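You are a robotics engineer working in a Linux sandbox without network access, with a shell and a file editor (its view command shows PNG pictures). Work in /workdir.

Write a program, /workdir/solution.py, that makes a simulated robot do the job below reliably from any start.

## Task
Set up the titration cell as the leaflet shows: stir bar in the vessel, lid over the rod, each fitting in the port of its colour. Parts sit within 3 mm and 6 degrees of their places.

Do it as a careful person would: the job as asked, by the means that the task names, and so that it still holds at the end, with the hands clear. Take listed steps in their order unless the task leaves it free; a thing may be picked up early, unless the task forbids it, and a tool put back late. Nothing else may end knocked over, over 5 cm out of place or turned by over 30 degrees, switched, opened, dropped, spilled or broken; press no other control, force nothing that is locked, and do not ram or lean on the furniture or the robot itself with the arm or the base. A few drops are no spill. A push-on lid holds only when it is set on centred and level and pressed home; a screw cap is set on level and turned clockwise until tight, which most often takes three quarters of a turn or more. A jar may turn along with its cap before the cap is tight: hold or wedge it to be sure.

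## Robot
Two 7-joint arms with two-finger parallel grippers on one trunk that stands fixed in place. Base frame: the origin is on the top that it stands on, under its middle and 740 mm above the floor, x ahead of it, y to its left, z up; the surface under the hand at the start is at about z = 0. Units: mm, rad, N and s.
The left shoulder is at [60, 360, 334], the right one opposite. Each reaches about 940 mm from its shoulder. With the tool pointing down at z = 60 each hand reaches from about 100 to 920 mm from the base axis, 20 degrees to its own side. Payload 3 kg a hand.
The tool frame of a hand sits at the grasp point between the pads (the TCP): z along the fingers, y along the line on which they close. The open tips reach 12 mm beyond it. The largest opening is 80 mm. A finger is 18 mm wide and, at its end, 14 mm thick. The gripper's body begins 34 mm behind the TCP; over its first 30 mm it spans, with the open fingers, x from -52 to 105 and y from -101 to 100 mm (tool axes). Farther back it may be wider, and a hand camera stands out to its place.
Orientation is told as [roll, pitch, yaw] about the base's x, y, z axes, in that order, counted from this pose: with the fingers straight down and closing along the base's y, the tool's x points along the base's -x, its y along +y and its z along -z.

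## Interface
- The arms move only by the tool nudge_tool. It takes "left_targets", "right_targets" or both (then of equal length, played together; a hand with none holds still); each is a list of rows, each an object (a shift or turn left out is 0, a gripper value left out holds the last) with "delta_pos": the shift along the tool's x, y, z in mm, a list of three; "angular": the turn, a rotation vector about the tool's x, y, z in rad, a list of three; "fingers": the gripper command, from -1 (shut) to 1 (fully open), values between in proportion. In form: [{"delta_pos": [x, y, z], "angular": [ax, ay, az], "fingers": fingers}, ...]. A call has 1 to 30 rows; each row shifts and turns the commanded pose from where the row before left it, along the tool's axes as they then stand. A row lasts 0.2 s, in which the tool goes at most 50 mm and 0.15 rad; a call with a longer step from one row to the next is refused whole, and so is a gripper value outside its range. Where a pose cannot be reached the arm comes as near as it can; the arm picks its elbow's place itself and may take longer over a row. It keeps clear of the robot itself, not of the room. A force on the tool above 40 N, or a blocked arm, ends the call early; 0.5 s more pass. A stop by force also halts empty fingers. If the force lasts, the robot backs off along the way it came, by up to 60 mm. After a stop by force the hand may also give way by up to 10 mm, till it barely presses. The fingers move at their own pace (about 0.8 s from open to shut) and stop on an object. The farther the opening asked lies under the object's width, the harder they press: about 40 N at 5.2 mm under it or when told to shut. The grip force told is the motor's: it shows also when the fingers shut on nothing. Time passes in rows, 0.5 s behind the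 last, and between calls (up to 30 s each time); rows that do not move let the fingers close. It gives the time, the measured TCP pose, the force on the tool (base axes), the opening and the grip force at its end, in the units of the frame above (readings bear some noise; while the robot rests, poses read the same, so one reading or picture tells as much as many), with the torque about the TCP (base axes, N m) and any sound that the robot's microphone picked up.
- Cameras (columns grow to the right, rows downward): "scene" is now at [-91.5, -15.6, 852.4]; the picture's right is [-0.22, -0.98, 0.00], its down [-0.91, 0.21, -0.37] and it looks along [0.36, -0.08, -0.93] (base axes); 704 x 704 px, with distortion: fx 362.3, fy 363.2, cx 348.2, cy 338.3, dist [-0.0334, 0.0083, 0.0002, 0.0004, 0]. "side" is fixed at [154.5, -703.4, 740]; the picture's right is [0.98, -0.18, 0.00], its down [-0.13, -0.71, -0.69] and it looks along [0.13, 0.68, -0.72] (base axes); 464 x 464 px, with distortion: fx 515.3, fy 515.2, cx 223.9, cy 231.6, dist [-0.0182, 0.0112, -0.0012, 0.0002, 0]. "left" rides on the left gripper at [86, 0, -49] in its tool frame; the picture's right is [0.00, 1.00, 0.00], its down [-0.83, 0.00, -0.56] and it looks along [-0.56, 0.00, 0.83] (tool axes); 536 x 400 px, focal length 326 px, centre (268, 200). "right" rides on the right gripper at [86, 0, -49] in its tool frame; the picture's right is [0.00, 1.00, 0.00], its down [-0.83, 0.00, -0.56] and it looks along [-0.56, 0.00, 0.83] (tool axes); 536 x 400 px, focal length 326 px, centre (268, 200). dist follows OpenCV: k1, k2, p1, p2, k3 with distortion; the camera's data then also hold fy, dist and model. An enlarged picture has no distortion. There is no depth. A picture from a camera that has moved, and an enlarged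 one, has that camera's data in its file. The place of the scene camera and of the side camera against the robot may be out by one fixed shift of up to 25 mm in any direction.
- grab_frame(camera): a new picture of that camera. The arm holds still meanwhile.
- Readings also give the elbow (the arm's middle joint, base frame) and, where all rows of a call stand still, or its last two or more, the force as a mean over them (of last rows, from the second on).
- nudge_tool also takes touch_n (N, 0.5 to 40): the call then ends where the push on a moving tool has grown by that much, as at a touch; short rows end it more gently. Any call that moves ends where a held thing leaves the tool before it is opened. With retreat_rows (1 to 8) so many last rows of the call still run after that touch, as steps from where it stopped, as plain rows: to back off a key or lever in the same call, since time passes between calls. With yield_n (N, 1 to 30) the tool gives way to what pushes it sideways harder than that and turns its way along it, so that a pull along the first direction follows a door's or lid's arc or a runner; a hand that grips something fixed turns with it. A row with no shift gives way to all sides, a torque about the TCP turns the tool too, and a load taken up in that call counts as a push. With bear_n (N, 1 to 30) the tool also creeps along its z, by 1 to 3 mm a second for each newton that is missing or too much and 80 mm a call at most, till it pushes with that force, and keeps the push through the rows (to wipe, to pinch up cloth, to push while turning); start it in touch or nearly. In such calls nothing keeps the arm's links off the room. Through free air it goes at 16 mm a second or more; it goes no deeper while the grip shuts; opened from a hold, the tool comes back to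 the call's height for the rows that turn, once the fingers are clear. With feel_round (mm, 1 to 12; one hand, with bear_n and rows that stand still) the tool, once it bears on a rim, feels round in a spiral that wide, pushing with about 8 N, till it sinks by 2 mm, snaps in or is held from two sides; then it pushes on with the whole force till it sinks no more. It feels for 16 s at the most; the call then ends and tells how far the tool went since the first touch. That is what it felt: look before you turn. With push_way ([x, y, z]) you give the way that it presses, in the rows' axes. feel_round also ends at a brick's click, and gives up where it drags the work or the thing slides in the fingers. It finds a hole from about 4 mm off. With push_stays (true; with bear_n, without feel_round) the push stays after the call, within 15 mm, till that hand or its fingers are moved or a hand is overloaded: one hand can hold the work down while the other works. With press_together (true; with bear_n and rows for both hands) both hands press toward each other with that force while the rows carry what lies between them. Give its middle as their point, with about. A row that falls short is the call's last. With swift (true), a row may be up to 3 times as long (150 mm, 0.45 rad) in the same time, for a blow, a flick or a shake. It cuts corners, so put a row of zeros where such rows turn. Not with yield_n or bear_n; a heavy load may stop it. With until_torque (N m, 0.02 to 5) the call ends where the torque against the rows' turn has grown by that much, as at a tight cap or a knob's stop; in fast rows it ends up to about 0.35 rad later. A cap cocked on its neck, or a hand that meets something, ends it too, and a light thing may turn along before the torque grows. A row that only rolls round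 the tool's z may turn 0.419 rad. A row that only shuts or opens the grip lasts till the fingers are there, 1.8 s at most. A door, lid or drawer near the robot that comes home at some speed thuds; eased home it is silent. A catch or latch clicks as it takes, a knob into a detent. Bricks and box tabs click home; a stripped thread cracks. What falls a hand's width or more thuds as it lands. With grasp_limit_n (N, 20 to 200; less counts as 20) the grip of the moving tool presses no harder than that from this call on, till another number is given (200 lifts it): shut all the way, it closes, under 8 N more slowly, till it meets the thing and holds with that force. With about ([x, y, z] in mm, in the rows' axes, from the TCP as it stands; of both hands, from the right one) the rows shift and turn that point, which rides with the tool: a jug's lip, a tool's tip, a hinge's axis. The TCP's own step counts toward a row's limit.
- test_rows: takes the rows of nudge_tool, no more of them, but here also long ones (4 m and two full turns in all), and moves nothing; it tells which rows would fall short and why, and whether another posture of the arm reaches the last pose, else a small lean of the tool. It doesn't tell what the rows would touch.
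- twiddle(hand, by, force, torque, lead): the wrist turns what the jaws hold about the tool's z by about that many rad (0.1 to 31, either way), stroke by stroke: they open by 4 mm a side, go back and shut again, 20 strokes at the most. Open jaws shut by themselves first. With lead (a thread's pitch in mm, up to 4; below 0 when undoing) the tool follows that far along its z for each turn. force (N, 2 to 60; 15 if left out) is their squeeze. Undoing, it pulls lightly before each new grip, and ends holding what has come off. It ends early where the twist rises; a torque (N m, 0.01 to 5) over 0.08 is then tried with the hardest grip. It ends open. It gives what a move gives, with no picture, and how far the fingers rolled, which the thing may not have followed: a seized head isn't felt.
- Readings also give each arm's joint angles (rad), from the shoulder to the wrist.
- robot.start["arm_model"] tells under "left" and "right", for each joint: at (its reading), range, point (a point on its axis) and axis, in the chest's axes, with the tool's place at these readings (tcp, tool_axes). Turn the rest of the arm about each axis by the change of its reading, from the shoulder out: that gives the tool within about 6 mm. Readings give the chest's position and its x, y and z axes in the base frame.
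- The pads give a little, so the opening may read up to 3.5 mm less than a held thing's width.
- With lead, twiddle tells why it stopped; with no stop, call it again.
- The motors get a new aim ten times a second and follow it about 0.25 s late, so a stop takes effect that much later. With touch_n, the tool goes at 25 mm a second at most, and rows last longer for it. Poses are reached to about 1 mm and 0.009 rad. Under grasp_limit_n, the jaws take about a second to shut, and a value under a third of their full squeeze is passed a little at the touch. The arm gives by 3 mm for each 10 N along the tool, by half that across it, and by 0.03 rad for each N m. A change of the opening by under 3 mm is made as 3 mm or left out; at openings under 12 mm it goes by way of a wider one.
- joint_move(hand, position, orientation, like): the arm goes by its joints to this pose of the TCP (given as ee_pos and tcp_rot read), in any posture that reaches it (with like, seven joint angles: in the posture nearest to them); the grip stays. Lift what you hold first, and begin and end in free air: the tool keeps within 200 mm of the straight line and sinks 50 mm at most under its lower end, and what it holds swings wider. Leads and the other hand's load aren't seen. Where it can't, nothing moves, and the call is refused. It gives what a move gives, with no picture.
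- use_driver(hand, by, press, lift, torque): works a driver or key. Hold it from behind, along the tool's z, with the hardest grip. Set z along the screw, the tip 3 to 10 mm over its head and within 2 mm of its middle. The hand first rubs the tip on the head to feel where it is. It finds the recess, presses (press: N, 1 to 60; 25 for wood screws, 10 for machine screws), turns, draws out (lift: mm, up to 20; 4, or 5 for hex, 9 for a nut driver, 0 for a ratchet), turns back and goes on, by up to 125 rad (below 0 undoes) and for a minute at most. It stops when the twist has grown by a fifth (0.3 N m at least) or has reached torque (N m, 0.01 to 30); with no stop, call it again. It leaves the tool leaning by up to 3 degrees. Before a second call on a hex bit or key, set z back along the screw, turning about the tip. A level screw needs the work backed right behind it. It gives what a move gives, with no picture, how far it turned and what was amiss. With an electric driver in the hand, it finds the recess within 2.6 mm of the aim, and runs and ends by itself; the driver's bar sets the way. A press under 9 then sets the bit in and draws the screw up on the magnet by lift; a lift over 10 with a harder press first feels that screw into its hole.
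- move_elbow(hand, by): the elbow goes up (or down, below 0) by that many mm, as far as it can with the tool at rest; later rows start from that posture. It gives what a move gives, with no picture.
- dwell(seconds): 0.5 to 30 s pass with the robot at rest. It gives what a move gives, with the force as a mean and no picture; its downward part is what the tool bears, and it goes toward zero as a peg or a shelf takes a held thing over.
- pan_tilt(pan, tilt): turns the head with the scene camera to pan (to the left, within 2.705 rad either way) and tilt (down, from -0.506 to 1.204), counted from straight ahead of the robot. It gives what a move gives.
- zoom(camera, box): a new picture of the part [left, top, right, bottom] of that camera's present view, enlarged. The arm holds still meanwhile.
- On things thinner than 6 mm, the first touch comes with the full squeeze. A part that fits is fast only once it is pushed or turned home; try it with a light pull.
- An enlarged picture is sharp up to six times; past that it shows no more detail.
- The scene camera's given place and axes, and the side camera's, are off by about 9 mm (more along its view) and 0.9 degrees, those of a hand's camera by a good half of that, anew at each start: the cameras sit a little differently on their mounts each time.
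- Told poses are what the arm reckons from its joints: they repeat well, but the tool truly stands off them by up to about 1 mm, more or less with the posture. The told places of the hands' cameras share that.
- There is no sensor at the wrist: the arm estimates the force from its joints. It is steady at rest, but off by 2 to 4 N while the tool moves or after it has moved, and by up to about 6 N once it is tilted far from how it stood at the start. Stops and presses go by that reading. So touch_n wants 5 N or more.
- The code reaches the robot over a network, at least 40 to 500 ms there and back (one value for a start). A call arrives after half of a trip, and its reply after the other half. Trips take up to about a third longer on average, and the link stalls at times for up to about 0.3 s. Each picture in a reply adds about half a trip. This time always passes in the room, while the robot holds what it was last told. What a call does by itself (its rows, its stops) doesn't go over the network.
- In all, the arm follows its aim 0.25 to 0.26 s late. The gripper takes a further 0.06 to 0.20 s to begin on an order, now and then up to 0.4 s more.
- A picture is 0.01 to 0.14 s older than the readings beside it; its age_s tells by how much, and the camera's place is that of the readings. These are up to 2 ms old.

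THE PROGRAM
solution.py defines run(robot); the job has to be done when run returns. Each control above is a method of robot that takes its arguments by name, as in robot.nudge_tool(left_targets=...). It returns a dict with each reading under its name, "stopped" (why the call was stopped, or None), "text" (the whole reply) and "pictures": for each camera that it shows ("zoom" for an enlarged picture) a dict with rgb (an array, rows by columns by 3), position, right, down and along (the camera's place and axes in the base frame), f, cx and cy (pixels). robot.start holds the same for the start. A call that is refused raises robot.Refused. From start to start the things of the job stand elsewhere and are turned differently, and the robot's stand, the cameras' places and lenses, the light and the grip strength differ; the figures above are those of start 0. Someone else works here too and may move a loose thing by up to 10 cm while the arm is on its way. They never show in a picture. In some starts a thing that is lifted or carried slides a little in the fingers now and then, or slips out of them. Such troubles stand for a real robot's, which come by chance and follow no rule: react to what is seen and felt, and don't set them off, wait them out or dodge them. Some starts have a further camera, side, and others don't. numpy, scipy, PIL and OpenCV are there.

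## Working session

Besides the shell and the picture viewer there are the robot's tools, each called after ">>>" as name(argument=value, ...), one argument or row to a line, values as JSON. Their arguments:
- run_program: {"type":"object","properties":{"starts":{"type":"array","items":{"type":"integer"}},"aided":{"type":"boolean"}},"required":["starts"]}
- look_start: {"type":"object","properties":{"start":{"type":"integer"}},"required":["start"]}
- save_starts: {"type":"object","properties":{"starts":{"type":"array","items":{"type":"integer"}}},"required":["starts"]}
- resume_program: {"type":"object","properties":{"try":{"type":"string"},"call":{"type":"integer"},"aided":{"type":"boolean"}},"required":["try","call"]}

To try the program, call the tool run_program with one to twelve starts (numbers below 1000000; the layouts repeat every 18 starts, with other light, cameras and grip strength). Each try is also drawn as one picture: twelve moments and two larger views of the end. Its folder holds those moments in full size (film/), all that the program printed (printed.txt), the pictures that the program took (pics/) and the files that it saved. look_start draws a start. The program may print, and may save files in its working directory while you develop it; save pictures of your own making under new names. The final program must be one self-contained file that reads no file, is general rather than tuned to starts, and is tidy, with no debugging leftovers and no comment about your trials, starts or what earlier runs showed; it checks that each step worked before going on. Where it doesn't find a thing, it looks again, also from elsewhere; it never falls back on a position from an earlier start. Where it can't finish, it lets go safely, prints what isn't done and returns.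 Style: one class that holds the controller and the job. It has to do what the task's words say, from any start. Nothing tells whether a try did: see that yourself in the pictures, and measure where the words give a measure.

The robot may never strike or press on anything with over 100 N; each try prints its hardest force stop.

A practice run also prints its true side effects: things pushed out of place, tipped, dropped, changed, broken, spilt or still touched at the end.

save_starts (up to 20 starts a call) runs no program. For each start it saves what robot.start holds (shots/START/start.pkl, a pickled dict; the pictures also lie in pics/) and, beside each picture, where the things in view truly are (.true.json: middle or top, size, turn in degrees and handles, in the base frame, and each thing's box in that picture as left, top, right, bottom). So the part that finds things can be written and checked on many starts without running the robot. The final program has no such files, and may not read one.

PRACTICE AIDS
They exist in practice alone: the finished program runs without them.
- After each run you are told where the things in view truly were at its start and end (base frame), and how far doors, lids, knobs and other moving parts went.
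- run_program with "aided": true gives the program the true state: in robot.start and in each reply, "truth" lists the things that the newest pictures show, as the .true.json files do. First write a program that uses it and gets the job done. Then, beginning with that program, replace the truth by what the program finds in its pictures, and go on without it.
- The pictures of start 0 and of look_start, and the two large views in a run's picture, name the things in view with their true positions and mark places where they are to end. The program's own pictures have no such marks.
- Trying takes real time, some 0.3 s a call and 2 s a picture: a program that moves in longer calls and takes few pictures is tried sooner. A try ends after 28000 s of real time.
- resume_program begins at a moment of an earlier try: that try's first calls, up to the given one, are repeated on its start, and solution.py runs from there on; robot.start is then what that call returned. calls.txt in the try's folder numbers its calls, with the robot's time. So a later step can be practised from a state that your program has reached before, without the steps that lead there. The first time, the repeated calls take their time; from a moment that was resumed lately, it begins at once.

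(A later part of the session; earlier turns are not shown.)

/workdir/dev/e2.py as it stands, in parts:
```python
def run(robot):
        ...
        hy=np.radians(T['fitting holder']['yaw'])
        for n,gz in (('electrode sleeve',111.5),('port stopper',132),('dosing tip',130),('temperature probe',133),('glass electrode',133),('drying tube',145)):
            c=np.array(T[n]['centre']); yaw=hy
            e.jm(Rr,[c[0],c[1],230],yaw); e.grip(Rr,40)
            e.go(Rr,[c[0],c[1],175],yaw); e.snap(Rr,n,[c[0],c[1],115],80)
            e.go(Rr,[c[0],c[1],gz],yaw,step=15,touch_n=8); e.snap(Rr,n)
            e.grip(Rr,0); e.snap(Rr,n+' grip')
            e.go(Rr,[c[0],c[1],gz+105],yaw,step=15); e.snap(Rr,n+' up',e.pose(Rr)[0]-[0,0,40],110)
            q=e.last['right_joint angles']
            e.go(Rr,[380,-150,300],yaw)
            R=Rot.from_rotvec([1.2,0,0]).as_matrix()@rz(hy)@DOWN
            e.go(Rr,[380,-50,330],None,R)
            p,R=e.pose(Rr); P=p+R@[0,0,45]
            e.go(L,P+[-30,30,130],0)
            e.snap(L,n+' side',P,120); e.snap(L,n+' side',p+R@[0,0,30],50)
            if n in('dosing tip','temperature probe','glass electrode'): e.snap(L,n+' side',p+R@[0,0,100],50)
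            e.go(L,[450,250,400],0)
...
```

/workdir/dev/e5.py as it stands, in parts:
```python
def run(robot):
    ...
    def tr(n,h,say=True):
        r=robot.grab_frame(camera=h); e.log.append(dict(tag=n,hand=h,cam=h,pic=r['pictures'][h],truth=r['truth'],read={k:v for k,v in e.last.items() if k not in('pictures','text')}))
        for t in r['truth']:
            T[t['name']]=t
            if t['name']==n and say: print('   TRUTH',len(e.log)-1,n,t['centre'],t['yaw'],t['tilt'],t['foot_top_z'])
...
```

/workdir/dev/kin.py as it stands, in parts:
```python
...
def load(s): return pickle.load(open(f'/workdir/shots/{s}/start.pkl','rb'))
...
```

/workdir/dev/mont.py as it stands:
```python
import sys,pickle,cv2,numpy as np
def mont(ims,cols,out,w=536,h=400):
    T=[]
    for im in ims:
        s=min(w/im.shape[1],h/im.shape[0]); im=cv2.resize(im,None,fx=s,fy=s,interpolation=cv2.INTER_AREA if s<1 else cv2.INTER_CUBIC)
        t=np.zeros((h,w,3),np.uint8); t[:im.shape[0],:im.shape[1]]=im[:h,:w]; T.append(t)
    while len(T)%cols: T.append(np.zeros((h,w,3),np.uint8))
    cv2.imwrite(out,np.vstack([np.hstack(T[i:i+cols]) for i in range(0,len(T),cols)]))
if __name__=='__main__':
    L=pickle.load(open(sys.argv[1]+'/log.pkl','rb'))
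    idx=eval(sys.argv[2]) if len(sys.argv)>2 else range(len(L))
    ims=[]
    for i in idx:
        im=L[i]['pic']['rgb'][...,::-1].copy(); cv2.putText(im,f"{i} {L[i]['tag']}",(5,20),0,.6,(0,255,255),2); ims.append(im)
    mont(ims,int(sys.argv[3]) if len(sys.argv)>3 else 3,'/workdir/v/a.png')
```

View /workdir/v/a.png

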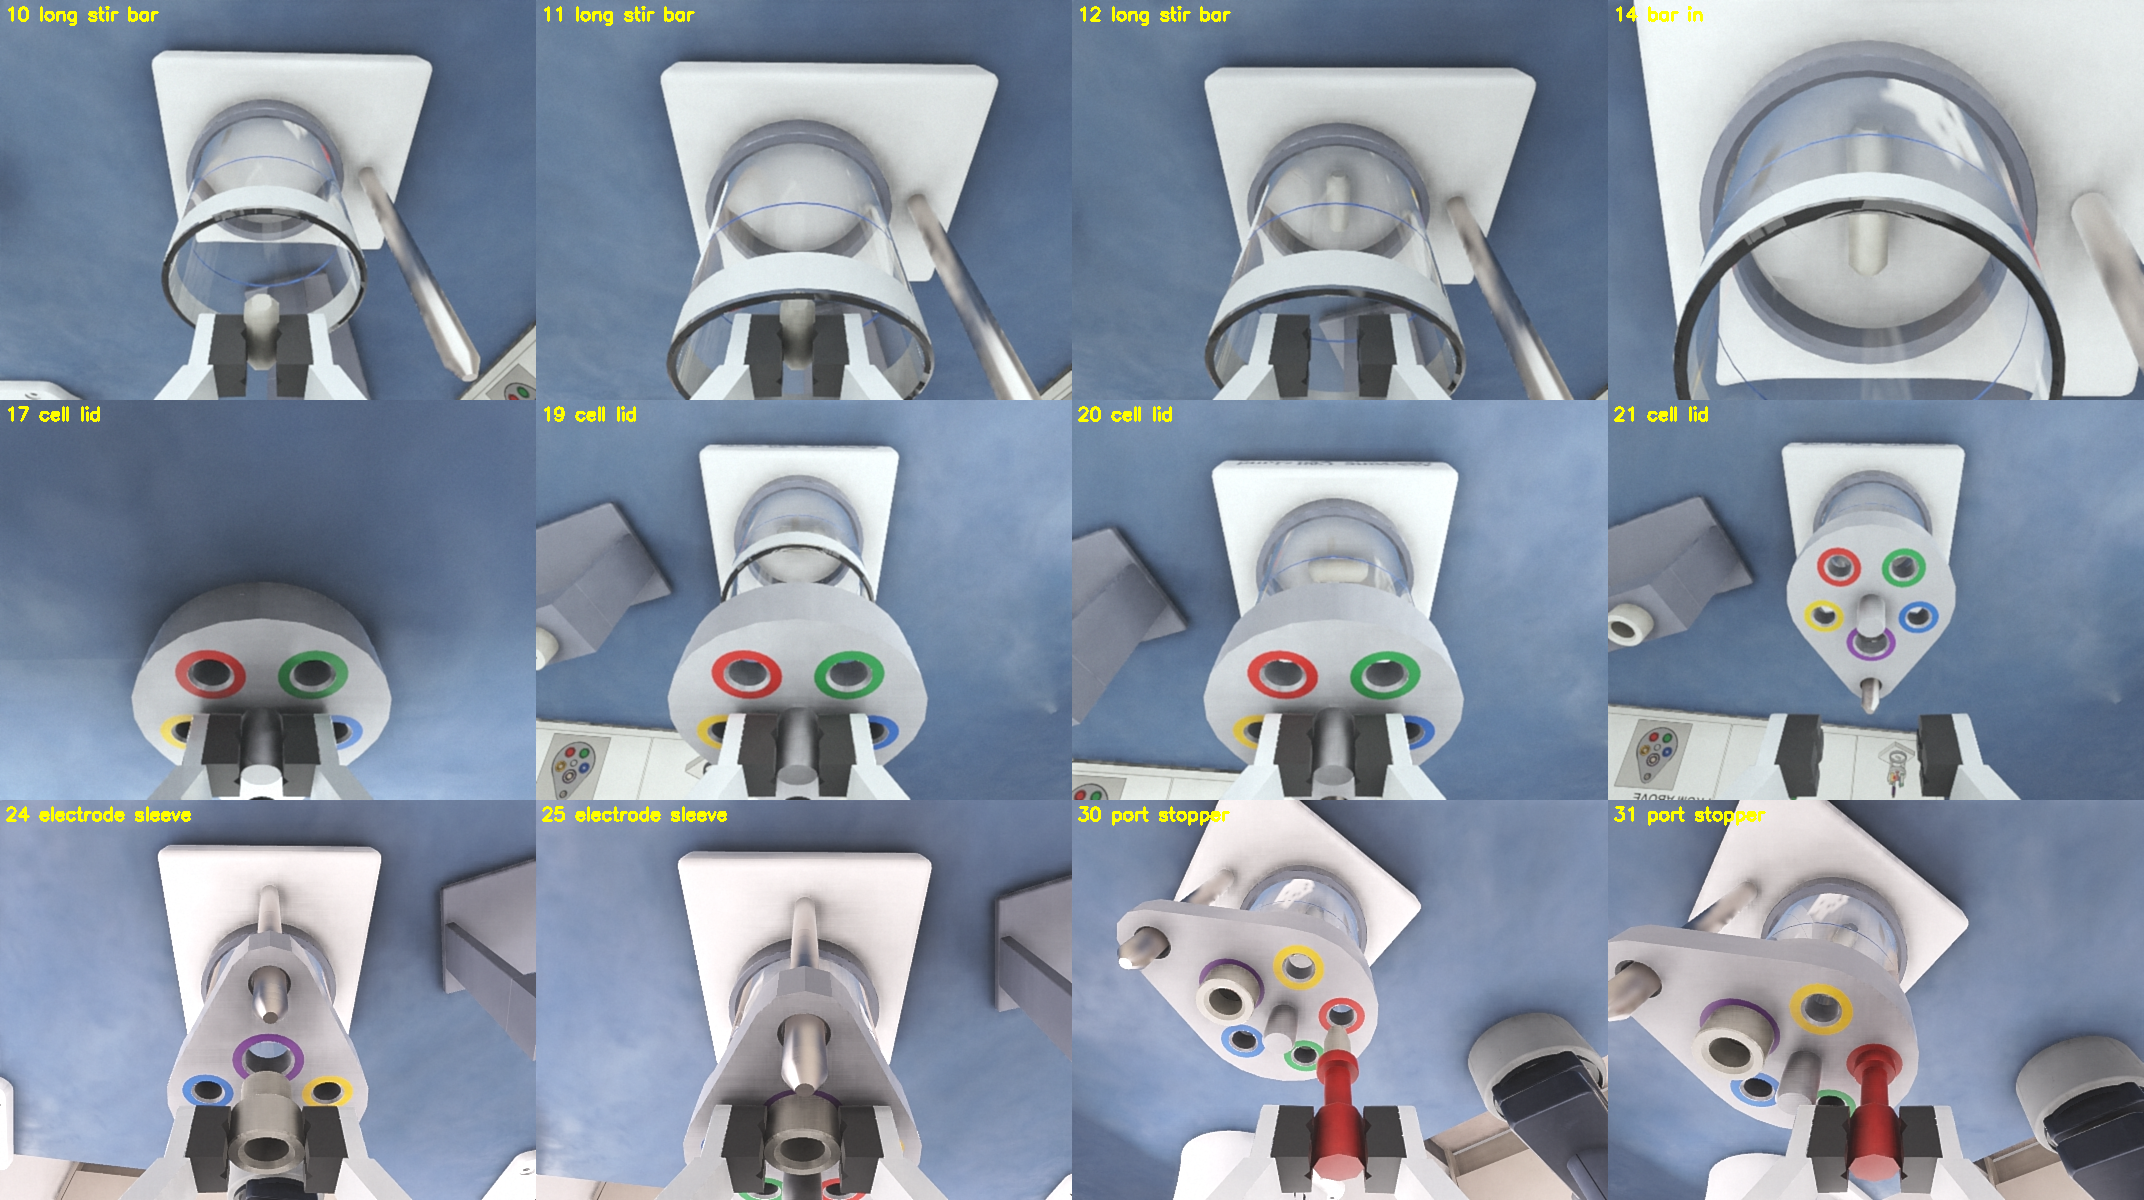

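```bash
cd /workdir; grep -n "passed its" runs/010_start11/printed.txt | cut -c1-200;  python3 dev/mont.py runs/010_start11 '[36,37,42,43,48,49,54,55,57,58,59,52]' 4
```

```text
26:go [430. 201.   8.] -1.990 [430.9, 200.9, 12.3] [0.0, 0.0, -1.991] F [-0.3, -0.1, -0.9] 30.2 stopped in row 4 (left hand): the force on the tool passed its limit at 40 N (the readings
```

View /workdir/v/a.png

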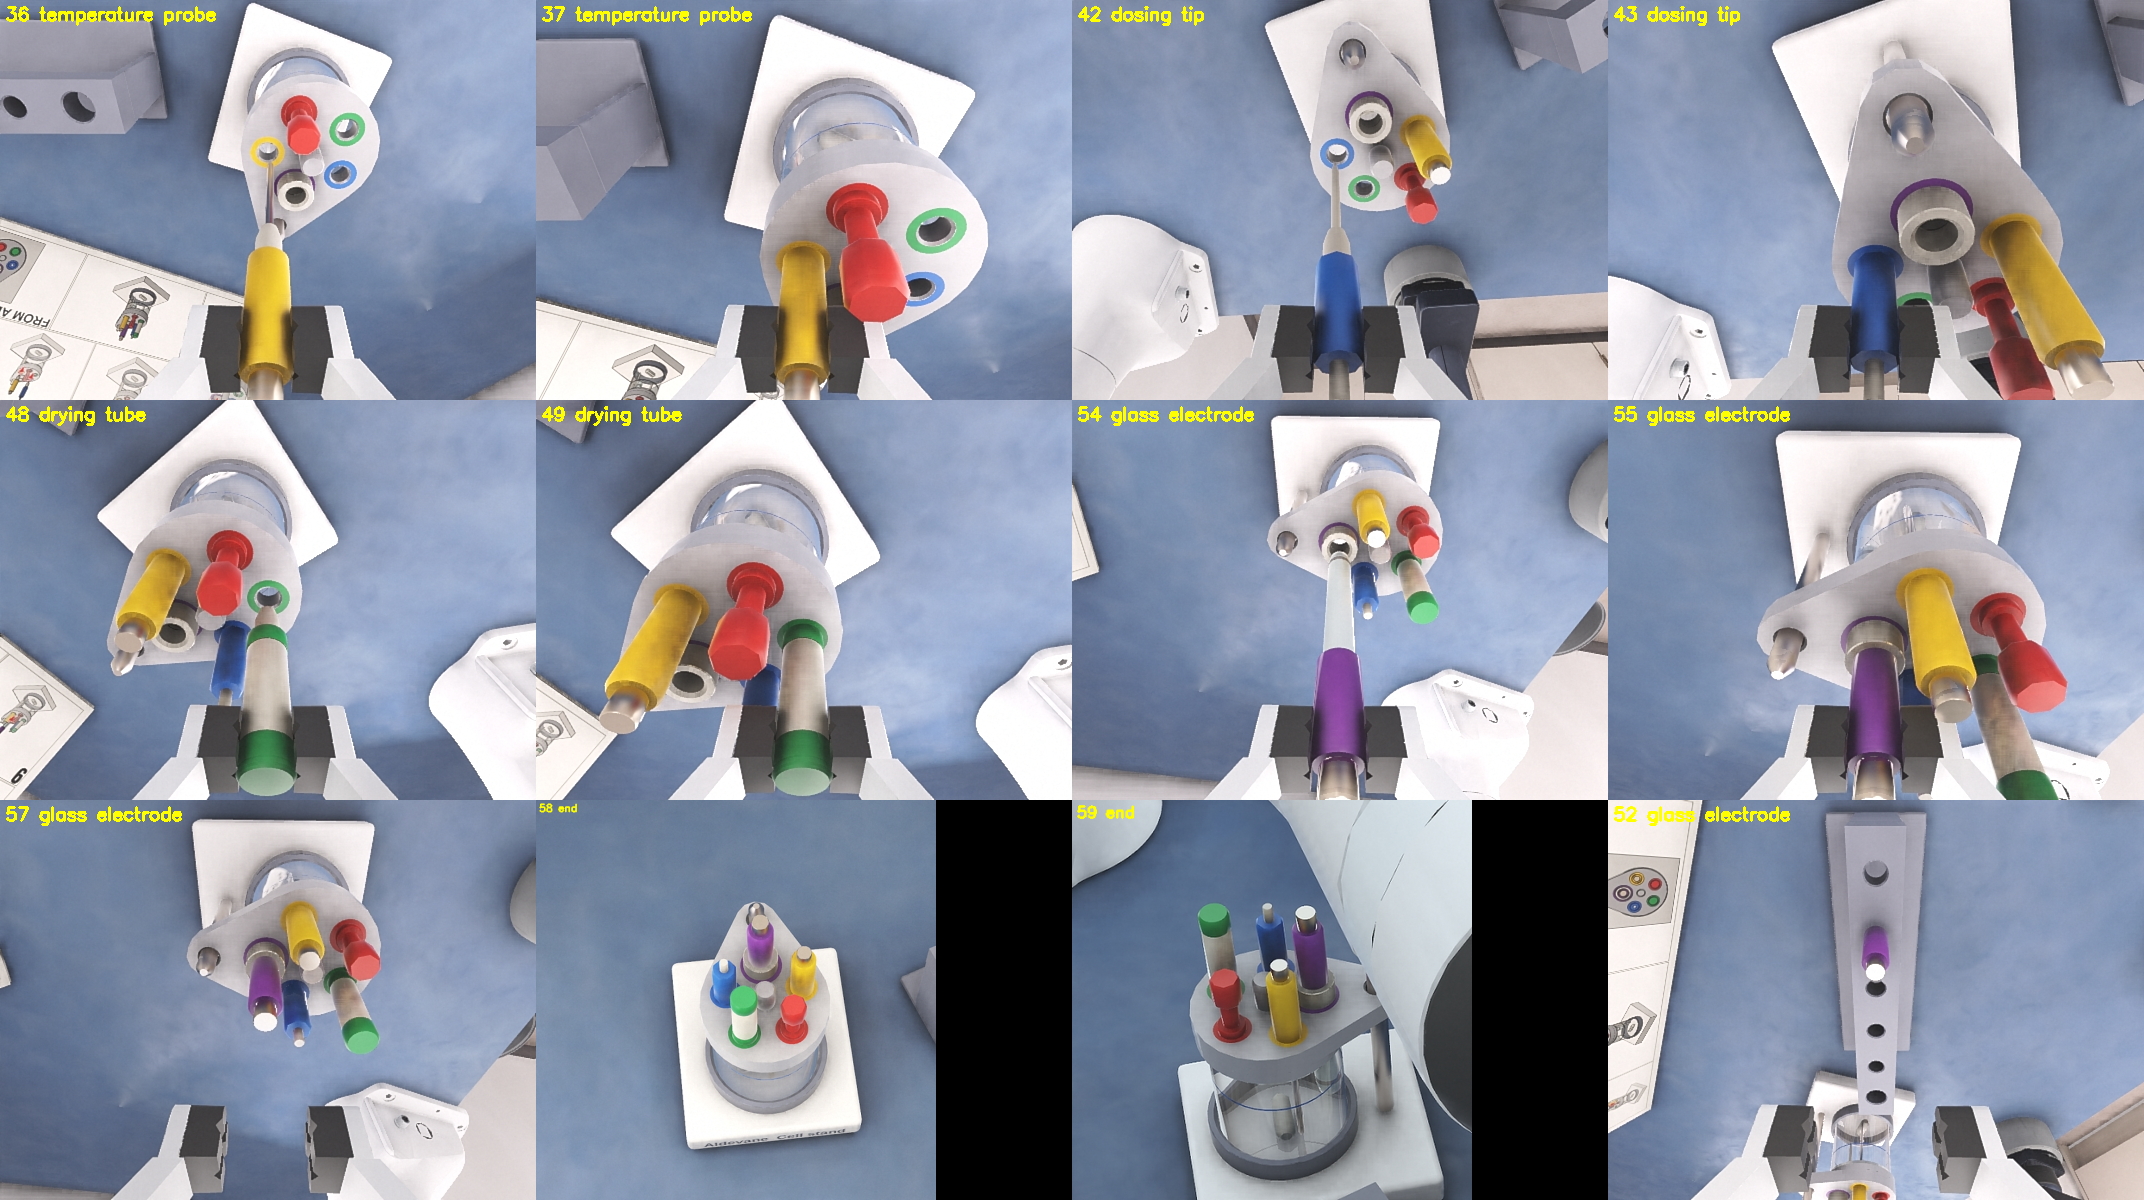

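```bash
cd /workdir; cat dev/kin.py | head -40; cat dev/geo.py; cat > dev/o1.py <<'EOF'
import sys; sys.path.insert(0,'/workdir/dev')
from kin import *
import cv2
from mont import mont
np.set_printoptions(precision=2,suppress=True,linewidth=200)
def ortho(k,z,x0,x1,y0,y1,res):
    xs=np.arange(x1,x0,-res); ys=np.arange(y1,y0,-res)
    P=np.stack(np.broadcast_arrays(xs[:,None],ys[None],z),-1)
    A=np.array([k['right'],k['down'],k['along']]); v=(P-k['position'])@A.T
    u=v[...,:2]/v[...,2:]; r2=(u**2).sum(-1,keepdims=True); d=k.get('dist',[0]*5); u=u*(1+d[0]*r2+d[1]*r2*r2)
    return cv2.remap(k['rgb'],(u[...,0]*k['f']+k['cx']).astype('f'),(u[...,1]*k.get('fy',k['f'])+k['cy']).astype('f'),cv2.INTER_LINEAR)
ims=[]
for s in range(18):
    st=load(s); k=st['pictures']['scene']
    print(s,np.round(st['left_ee_pos']),np.round(st['left_joint angles'],1),np.round(st['right_ee_pos']),np.round(st['right_joint angles'],1),np.round(k['position']),[st[x] for x in st if 'pan' in x])
    im=ortho(k,0.,-150,900,-1000,1150,4)[...,::-1].copy()
    cv2.putText(im,str(s),(5,20),0,.7,(0,0,255),2)
    for y in (-360,360): cv2.circle(im,(int((1150-y)/4),int((900-60)/4)),4,(0,0,255),-1)
    ims.append(im)
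mont(ims,3,'v/a.png',538,263)
EOF
python3 dev/o1.py
```

```text
import numpy as np, pickle, json, glob
from scipy.spatial.transform import Rotation as Rot
DOWN=np.diag([-1.,1.,-1.])
def rz(a): return Rot.from_rotvec([0,0,a]).as_matrix()
def rots(axis,a):
    K=np.array([[0,-axis[2],axis[1]],[axis[2],0,-axis[0]],[-axis[1],axis[0],0]])
    return np.eye(3)+np.sin(a)[...,None,None]*K+(1-np.cos(a))[...,None,None]*(K@K)
class Arm:
    def __init__(s,m,chest):
        s.lo,s.hi=np.array(m['range']).T
        ax=np.array(m['axis'],float); pt=np.array(m['point'],float)+chest
        ax/=np.linalg.norm(ax,axis=1)[:,None]
        tcp=np.array(m['tcp'])+chest; R=Rot.from_matrix(np.array(m['tool_axes']).T).as_matrix()
        for i in range(6,-1,-1):
            Q=rots(ax[i],np.array(-m['at'][i]))
            ax[i+1:]=ax[i+1:]@Q.T; pt[i+1:]=(pt[i+1:]-pt[i])@Q.T+pt[i]
            tcp=Q@(tcp-pt[i])+pt[i]; R=Q@R
        s.ax,s.pt,s.tcp,s.R=ax,pt,tcp,R
    def frames(s,q):
        q=np.atleast_2d(q); n=len(q)
        R=np.broadcast_to(np.eye(3),(n,3,3)); t=np.zeros((n,3)); Rs=[];ts=[]
        for i in range(7):
            Q=rots(s.ax[i],q[:,i])
            t=t+np.einsum('nij,nj->ni',R,s.pt[i]-Q@s.pt[i]); R=R@Q
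            Rs.append(R);ts.append(t)
        return np.stack(Rs,1),np.stack(ts,1)
    def fk(s,q):
        R,t=s.frames(q); return R[:,6]@s.tcp+t[:,6],R[:,6]@s.R
def load(s): return pickle.load(open(f'/workdir/shots/{s}/start.pkl','rb'))
def truth(s):
    T={}
    for f in glob.glob(f'/workdir/shots/{s}/pics/*.true.json'):
        for t in json.load(open(f))['things']:
            n=t['name']
            if n=='leaflet' and t['centre'][0] in (622,572) and t['yaw']==-90 and t['centre'][1]<-150: n='leaflet2'
            T[n]=t
    return T
if __name__=='__main__':
    np.set_printoptions(precision=3,suppress=True)
    for st in (0,5):
import numpy as np, pickle, cv2
from scipy.spatial.transform import Rotation as Rot
from scipy.optimize import least_squares
from scipy.ndimage import map_coordinates, gaussian_filter1d
from base import rz
CH=dict(lum=[1/3]*3,white=[1,0,0],red=[1,-.5,-.5],green=[-.5,1,-.5],yellow=[.5,.5,-1],blue=[-1,0,1],purple=[.5,-1,.5])
def cam(pic,g,h):
    A=np.array([pic['right'],pic['down'],pic['along']]); A=Rot.from_matrix(A).as_matrix()
    c=pic['position']+A.T@[g[h+'tx'],g[h+'ty'],g[h+'tz']]
    return c,Rot.from_rotvec(np.array([g[h+'rx'],g[h+'ry'],g[h+'rz']])/1000).as_matrix()@A
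def proj(pic,g,h,P):
    c,A=cam(pic,g,h); v=(P-c)@A.T
    return v[...,:2]/v[...,2:]*pic['f']*g.get('fs',1)+[pic['cx']+g.get('du',0),pic['cy']+g.get('du',0)]
def arc(c,r,z,a0,a1,n=40):
    a=np.linspace(a0,a1,n); return np.stack([c[0]+r*np.cos(a),c[1]+r*np.sin(a),z+0*a],1)
def line(a,b,n=20): return np.linspace(a,b,n)
def fit(views,model,g,free,reaches=(14,8,4,3,3),show=None,verbose=True):
    for reach in reaches:
        obs=[]
        for v in views:
            pic,h=v['pic'],v['cam'][0]; c0=cam(pic,g,h)[0]; o=[]
            for name,P,ch,sg in model(g,c0,v):
                uv=proj(pic,g,h,P); t=np.gradient(uv,axis=0); t/=np.linalg.norm(t,axis=1)[:,None]; n=np.stack([t[:,1],-t[:,0]],1)
                s=np.arange(-reach-2,reach+2.01,.5); F=pic['rgb']@np.array(CH[ch],float)
                pr=np.mean([map_coordinates(F,(uv[:,None]+k*t[:,None]+s[None,:,None]*n[:,None])[...,::-1].transpose(2,0,1),order=1,cval=np.nan) for k in(-1,0,1)],0)
                d=gaussian_filter1d(pr,1.5,axis=1,order=1)*sg; d=np.nan_to_num(d,nan=-1)
                i=np.argmax(d[:,4:-4],1)+4; r=np.arange(len(i)); a,b,c=d[r,i-1],d[r,i],d[r,i+1]
                off=s[i]+.25*(a-c)/np.minimum(a-2*b+c,-1e-6); ok=(b>1.5)&(b>=a)&(b>=c)
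                o.append((uv+off[:,None]*n,n,ok,name))
            obs.append((c0,o))
        def res(x,split=False):
            gg={**g,**dict(zip(free,x))}; out=[]
            for v,(c0,o) in zip(views,obs):
                for (name,P,_,_),(e,n,ok,_) in zip(model(gg,c0,v),o):
                    out.append((name,(((proj(v['pic'],gg,v['cam'][0],P)-e)*n).sum(1))[ok]))
            return out if split else np.concatenate([r for _,r in out]+[(x-x0)*1e-2])
        x0=np.array([g[k] for k in free],float)
        sol=least_squares(res,x0,loss='cauchy',f_scale=max(reach/4,.5),x_scale='jac'); g.update(zip(free,sol.x))
    if verbose:
        print({k:round(float(g[k]),3) for k in free}); D={}
        for n,r in res(sol.x,True): D.setdefault(n,[]).extend(r)
        print({n:(len(r),round(float(np.median(r)),2),round(float(np.median(np.abs(r))),2)) for n,r in D.items() if len(r)})
    if show:
        ims=[]
        for v,(c0,o) in zip(views,obs):
            im=cv2.resize(v['pic']['rgb'][...,::-1],None,fx=2,fy=2,interpolation=cv2.INTER_CUBIC)
            for name,P,_,_ in model(g,c0,v):
                for u in proj(v['pic'],g,v['cam'][0],P): cv2.circle(im,tuple(int(k) for k in np.round(u*2+.5)),1,(0,0,255),-1)
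            ims.append(im)
        from mont import mont
        mont(ims[:4],2,show,1072,800)
    return g
def zero(h): return {h+k:0. for k in('tx','ty','tz','rx','ry','rz')}
0 [557. -54. 317.] [ 0.6  0.3  0.1  1.7 -0.   1.1  0.7] [ 387. -456.  349.] [-0.3 -0.7 -0.   2.7 -0.   1.2 -0.3] [-92. -16. 852.] [[-0.223, 1.194]]
1 [433. 513. 333.] [-0.5 -0.4  0.1  2.5  0.   1.1 -0.4] [624.  27. 324.] [ 0.5  0.4  0.1  1.5 -0.   1.2  0.6] [-96.  48. 859.] [[0.648, 1.105]]
2 [593. 206. 307.] [ 0.2  0.   0.1  2.1 -0.   1.   0.3] [ 496. -190.  303.] [ 0.1 -0.2  0.3  2.4  0.1  1.   0.3] [-78.   0. 861.] [[0.007, 1.079]]
3 [634. 185. 371.] [ 0.2  0.1  0.1  1.8 -0.   1.2  0.3] [ 516. -217.  298.] [ 0.2 -0.2  0.1  2.4  0.   1.   0.3] [-83.  19. 859.] [[0.237, 1.11]]
4 [320. 458. 313.] [ 0.1 -1.  -0.5  2.9 -0.4  1.2  0. ] [536.  93. 381.] [ 0.7  0.3  0.1  1.5 -0.   1.3  0.8] [-100.   72.  871.] [[0.876, 0.969]]
5 [582. 145. 348.] [ 0.3  0.   0.1  2.  -0.   1.1  0.4] [ 520. -342.  372.] [ 0.  -0.3  0.   2.3  0.   1.2  0. ] [-82.  -8. 858.] [[-0.103, 1.115]]
6 [519. 193. 388.] [ 0.2 -0.2  0.1  2.2  0.   1.2  0.3] [ 676. -171.  314.] [ 0.2  0.3  0.1  1.7 -0.   1.1  0.3] [-94.  22. 852.] [[0.314, 1.201]]
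7 [606. 160. 329.] [ 0.3  0.1  0.1  1.9 -0.   1.1  0.4] [ 452. -283.  318.] [ 0.1 -0.4  0.1  2.6  0.1  1.   0.2] [-79.  -6. 861.] [[-0.08, 1.086]]
8 [626. 269. 290.] [ 0.1  0.1  0.1  2.  -0.   1.   0.2] [ 627. -256.  315.] [ 0.1  0.1  0.1  2.  -0.   1.1  0.2] [-84.   9. 856.] [[0.124, 1.14]]
9 [313. 477. 309.] [ 0.1 -1.  -0.5  2.9 -0.4  1.2 -0.1] [546.  42. 366.] [ 0.6  0.2  0.1  1.7 -0.   1.2  0.7] [-98.  56. 862.] [[0.735, 1.068]]
10 [517. 467. 388.] [-0.2 -0.3 -0.   2.2 -0.   1.2 -0.2] [479. -75. 352.] [ 1.2 -0.2 -0.6  2.2 -0.1  1.1  0.7] [-84.  15. 858.] [[0.194, 1.124]]
11 [655. 180. 308.] [ 0.2  0.2  0.1  1.8 -0.   1.1  0.3] [ 573. -360.  384.] [ 0.  -0.1 -0.   2.1 -0.   1.2  0. ] [-83.   8. 857.] [[0.098, 1.129]]
12 [453. 246. 317.] [ 0.8 -0.4 -0.5  2.5 -0.2  1.   0.5] [ 635. -182.  301.] [ 0.2  0.2  0.1  1.9 -0.   1.   0.3] [-71.  22. 869.] [[0.239, 0.986]]
13 [551.  98. 308.] [ 0.4  0.1  0.1  2.1 -0.   1.   0.5] [ 382. -370.  344.] [ 0.  -0.7 -0.   2.7 -0.   1.2  0. ] [-80.   7. 859.] [[0.091, 1.101]]
14 [499. 449. 321.] [-0.2 -0.3  0.   2.4  0.   1.  -0.2] [600.  -2. 327.] [ 0.5  0.3  0.1  1.7 -0.   1.2  0.6] [-95.  25. 852.] [[0.365, 1.201]]
15 [462. 487. 322.] [-0.3 -0.4  0.   2.5  0.   1.  -0.3] [660. -23. 316.] [ 0.4  0.5  0.1  1.5 -0.   1.2  0.5] [-86.  39. 862.] [[0.485, 1.066]]
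16 [540. 229. 352.] [ 0.2 -0.2  0.1  2.2  0.   1.1  0.3] [ 548. -225.  336.] [ 0.2 -0.1  0.1  2.2  0.   1.1  0.3] [-92.  13. 852.] [[0.187, 1.203]]
17 [526. 313. 303.] [ 0.1 -0.2  0.   2.4  0.   1.   0.1] [ 695. -360.  303.] [-0.   0.3  0.   1.8 -0.   1.1  0. ] [-88.  14. 854.] [[0.194, 1.166]]
```

View /workdir/v/a.png

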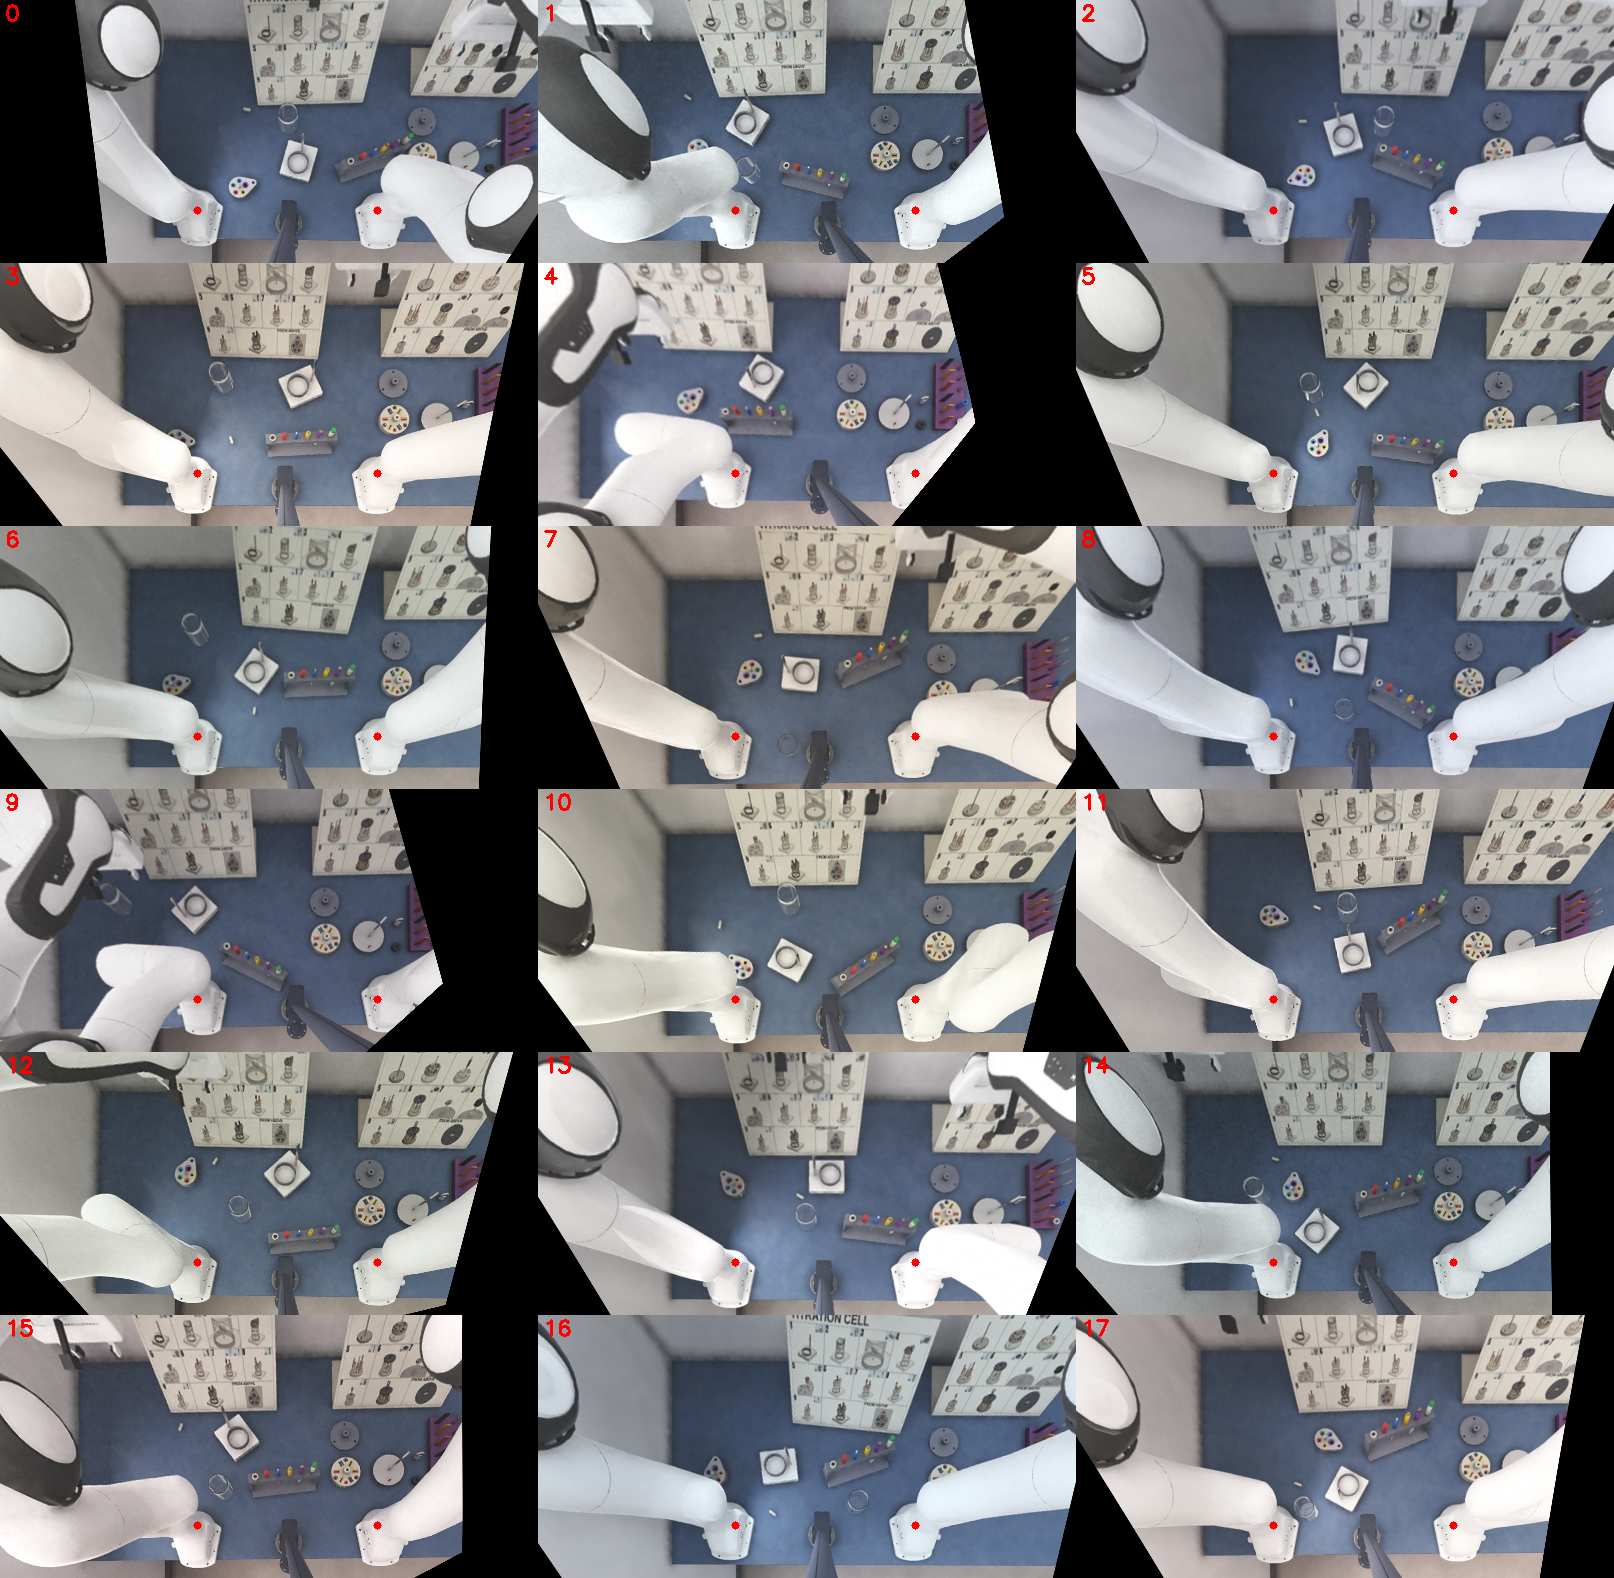

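```bash
cd /workdir; cat dev/g1.py dev/g2.py; cd dev; timeout 500 python3 g2.py
```

```text
from geo import *
L=pickle.load(open('../runs/006_start7/log.pkl','rb'))
g=zero('r'); g.update(du=-.5,fs=1,x=310+15*np.sin(np.radians(44)),y=272-15*np.cos(np.radians(44)),yaw=44.,z=20.)
ports=dict(purple=(0,21,13),blue=(-24,7,9.5),green=(-15,-20,9.5),red=(15,-20,9.5),yellow=(24,7,9.5))
for k,(a,b,r) in ports.items(): g.update({k+'x':a,k+'y':b,k+'r':r,k+'i':r-3})
g.update(hx=0,hy=56,hr=5.5)
def lid(g,c,v):
    R=rz(np.radians(g['yaw'])); o=np.array([g['x'],g['y'],0]); out=[]
    for k in ports:
        p=o+R@[g[k+'x'],g[k+'y'],0]
        out.append((k,arc(p,g[k+'r'],g['z'],0,6.2),k,-1))
        if g.get('inner'): out.append((k+'i',arc(p,g[k+'i'],g['z'],0,6.2),k,1))
    if g.get('inner'):
        p=o+R@[g['hx'],g['hy'],0]; out.append(('hole',arc(p,g['hr'],g['z'],0,6.2),'lum',1))
    return out
V=L[:6]
# direction of the normal
def flip(m): return lambda g,c,v:[(n,P[::-1],ch,s) for n,P,ch,s in m(g,c,v)]
HE=list(zero('r'))
fit(V,flip(lid),g,['x','y','yaw']+HE,reaches=(30,20,14),show='../v/a.png')
PP=[k+s for k in ports for s in 'xyr' if k+s not in('purplex','purpley')]
fit(V,flip(lid),g,['x','y','yaw']+HE+PP,show='../v/a.png')
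g['inner']=1
fit(V,flip(lid),g,['x','y','yaw']+HE+PP+[k+'i' for k in ports]+['hx','hy','hr'],show='../v/a.png')
pickle.dump(g,open('g1.pkl','wb'))
from geo import *
L=pickle.load(open('../runs/006_start7/log.pkl','rb'))
g=pickle.load(open('g1.pkl','rb'))
g['x']+=4.15*np.sin(np.radians(44)); g['y']-=4.15*np.cos(np.radians(44))
g.update(pr=25.,r1=10.05,r2=13.1,kr=5,kz=37,lr=41,hy=57,hr=6.5)
ang=dict(purple=90,blue=162,green=234,red=306,yellow=18)
g.update(sx=308-7.5*np.sin(np.radians(6)),sy=72-7.5*np.cos(np.radians(6)),syaw=-6.,pz=20.,ro=42.,ri=37.,rh=30.,rc=28.,w=60.,f=60.,b=75.,pzz=19.,ry=57,rr=5.)
def near(c,p,r,z,half=1.4,far=False,n=30):
    a=np.arctan2(c[1]-p[1],c[0]-p[0])+np.pi*far; return arc(p,r,z,a+half,a-half,n)
def model(g,c,v):
    out=[]
    if v['tag']=='lid':
        R=rz(np.radians(g['yaw'])); o=np.array([g['x'],g['y'],0])
        for k,a in ang.items():
            p=o+R@rz(np.radians(a))@[g['pr'],0,0]
            out.append((k,arc(p,g['r2' if k=='purple' else 'r1'],g['z'],6.2,0),k,-1))
        out.append(('outline',arc(o,g['lr'],g['z'],np.radians(g['yaw'])+6.6,np.radians(g['yaw'])+2.8,80),'white',-1))
        out.append(('knob',near(c,o,g['kr'],g['kz'],1.2),'lum',-1))
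    else:
        R=rz(np.radians(g['syaw'])); o=np.array([g['sx'],g['sy'],0])
        out.append(('ofar',near(c,o,g['ro'],g['rh'],1.1,True),'white',1))
        out.append(('onear',near(c,o,g['ro'],g['pz'],1.0),'white',1))
        out.append(('ifar',near(c,o,g['ri'],g['pz'],1.3,True),'white',-1))
        out.append(('inear',near(c,o,g['ri2'],g['rc'],1.0),'white',-1))
        C=[o+R@p for p in([-g['w'],-g['f'],0],[-g['w'],g['b'],0],[g['w'],g['b'],0],[g['w'],-g['f'],0])]
        for i in range(4):
            a,b=C[i],C[(i+1)%4]; t=(b-a)/np.linalg.norm(b-a); n=np.array([-t[1],t[0],0])
            facing=((c-a)@n)>0 if 'face' not in v else v['face'][i]
            out.append(('edgeN' if v.setdefault('f%d'%i,facing) else 'edgeF',line(a+8*t,b-8*t,30)+[0,0,g['bz'] if v['f%d'%i] else g['pzz']],'white',-1))
    return out
g.update(ri2=37,bz=1.)
HE=list(zero('r'))
V=L[6:12]+L[:6]
fit(V[:6],model,g,['sx','sy','syaw'],reaches=(10,8),show='../v/a.png')
fit(V,model,g,['sx','sy','syaw','x','y','yaw','pz','ro','ri','rh','rc','w','f','b','pzz','kr','kz','lr','r1','r2','bz']+HE,reaches=(8,5,4,3,3),show='../v/a.png')
fit(V,model,g,['sx','sy','syaw','x','y','yaw','pz','ro','ri','ri2','rh','rc','w','f','b','pzz','kr','kz','lr','r1','r2','bz','fs','pr','du']+HE,reaches=(4,3,3))
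{'sx': 308.219, 'sy': 65.057, 'syaw': -5.981}
{'ofar': (177, -1.52, 2.35), 'onear': (156, -2.63, 4.57), 'ifar': (166, 0.37, 3.31), 'inear': (164, 0.38, 2.65), 'edgeN': (122, 0.15, 1.06), 'edgeF': (545, -2.21, 2.26)}
{'sx': 307.799, 'sy': 60.619, 'syaw': -6.091, 'x': 321.656, 'y': 262.13, 'yaw': 43.754, 'pz': 25.002, 'ro': 42.057, 'ri': 36.46, 'rh': 37.741, 'rc': 38.961, 'w': 60.065, 'f': 54.889, 'b': 80.241, 'pzz': 21.945, 'kr': 5.494, 'kz': 37.71, 'lr': 40.879, 'r1': 10.063, 'r2': 13.14, 'bz': 4.706, 'rtx': -0.52, 'rty': 5.424, 'rtz': -9.051, 'rrx': -6.795, 'rry': -4.521, 'rrz': 0.436}
{'ofar': (179, -0.01, 0.15), 'onear': (136, -0.03, 0.39), 'ifar': (178, -0.01, 0.15), 'inear': (159, 0.34, 0.63), 'edgeN': (118, -0.04, 0.21), 'edgeF': (533, 0.01, 0.18), 'purple': (227, 0.0, 0.2), 'blue': (234, 0.04, 0.24), 'green': (240, 0.03, 0.2), 'red': (235, -0.03, 0.17), 'yellow': (235, -0.01, 0.2), 'outline': (479, 0.03, 0.34), 'knob': (147, -0.05, 0.25)}
{'sx': 307.781, 'sy': 60.597, 'syaw': -6.092, 'x': 321.669, 'y': 262.123, 'yaw': 43.748, 'pz': 25.451, 'ro': 42.058, 'ri': 36.525, 'ri2': 36.33, 'rh': 38.281, 'rc': 36.156, 'w': 60.052, 'f': 54.893, 'b': 80.177, 'pzz': 22.641, 'kr': 5.53, 'kz': 37.69, 'lr': 40.957, 'r1': 10.082, 'r2': 13.174, 'bz': 5.099, 'fs': 0.996, 'pr': 25.07, 'du': -1.247, 'rtx': -0.654, 'rty': 4.995, 'rtz': -8.747, 'rrx': -5.496, 'rry': -3.772, 'rrz': 0.061}
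{'ofar': (179, 0.0, 0.13), 'onear': (139, -0.05, 0.39), 'ifar': (177, -0.04, 0.16), 'inear': (155, -0.01, 0.3), 'edgeN': (118, -0.06, 0.2), 'edgeF': (532, 0.02, 0.24), 'purple': (228, -0.0, 0.16), 'blue': (234, 0.02, 0.17), 'green': (240, 0.05, 0.16), 'red': (235, -0.05, 0.17), 'yellow': (235, -0.02, 0.2), 'outline': (479, 0.02, 0.33), 'knob': (147, -0.03, 0.21)}
```

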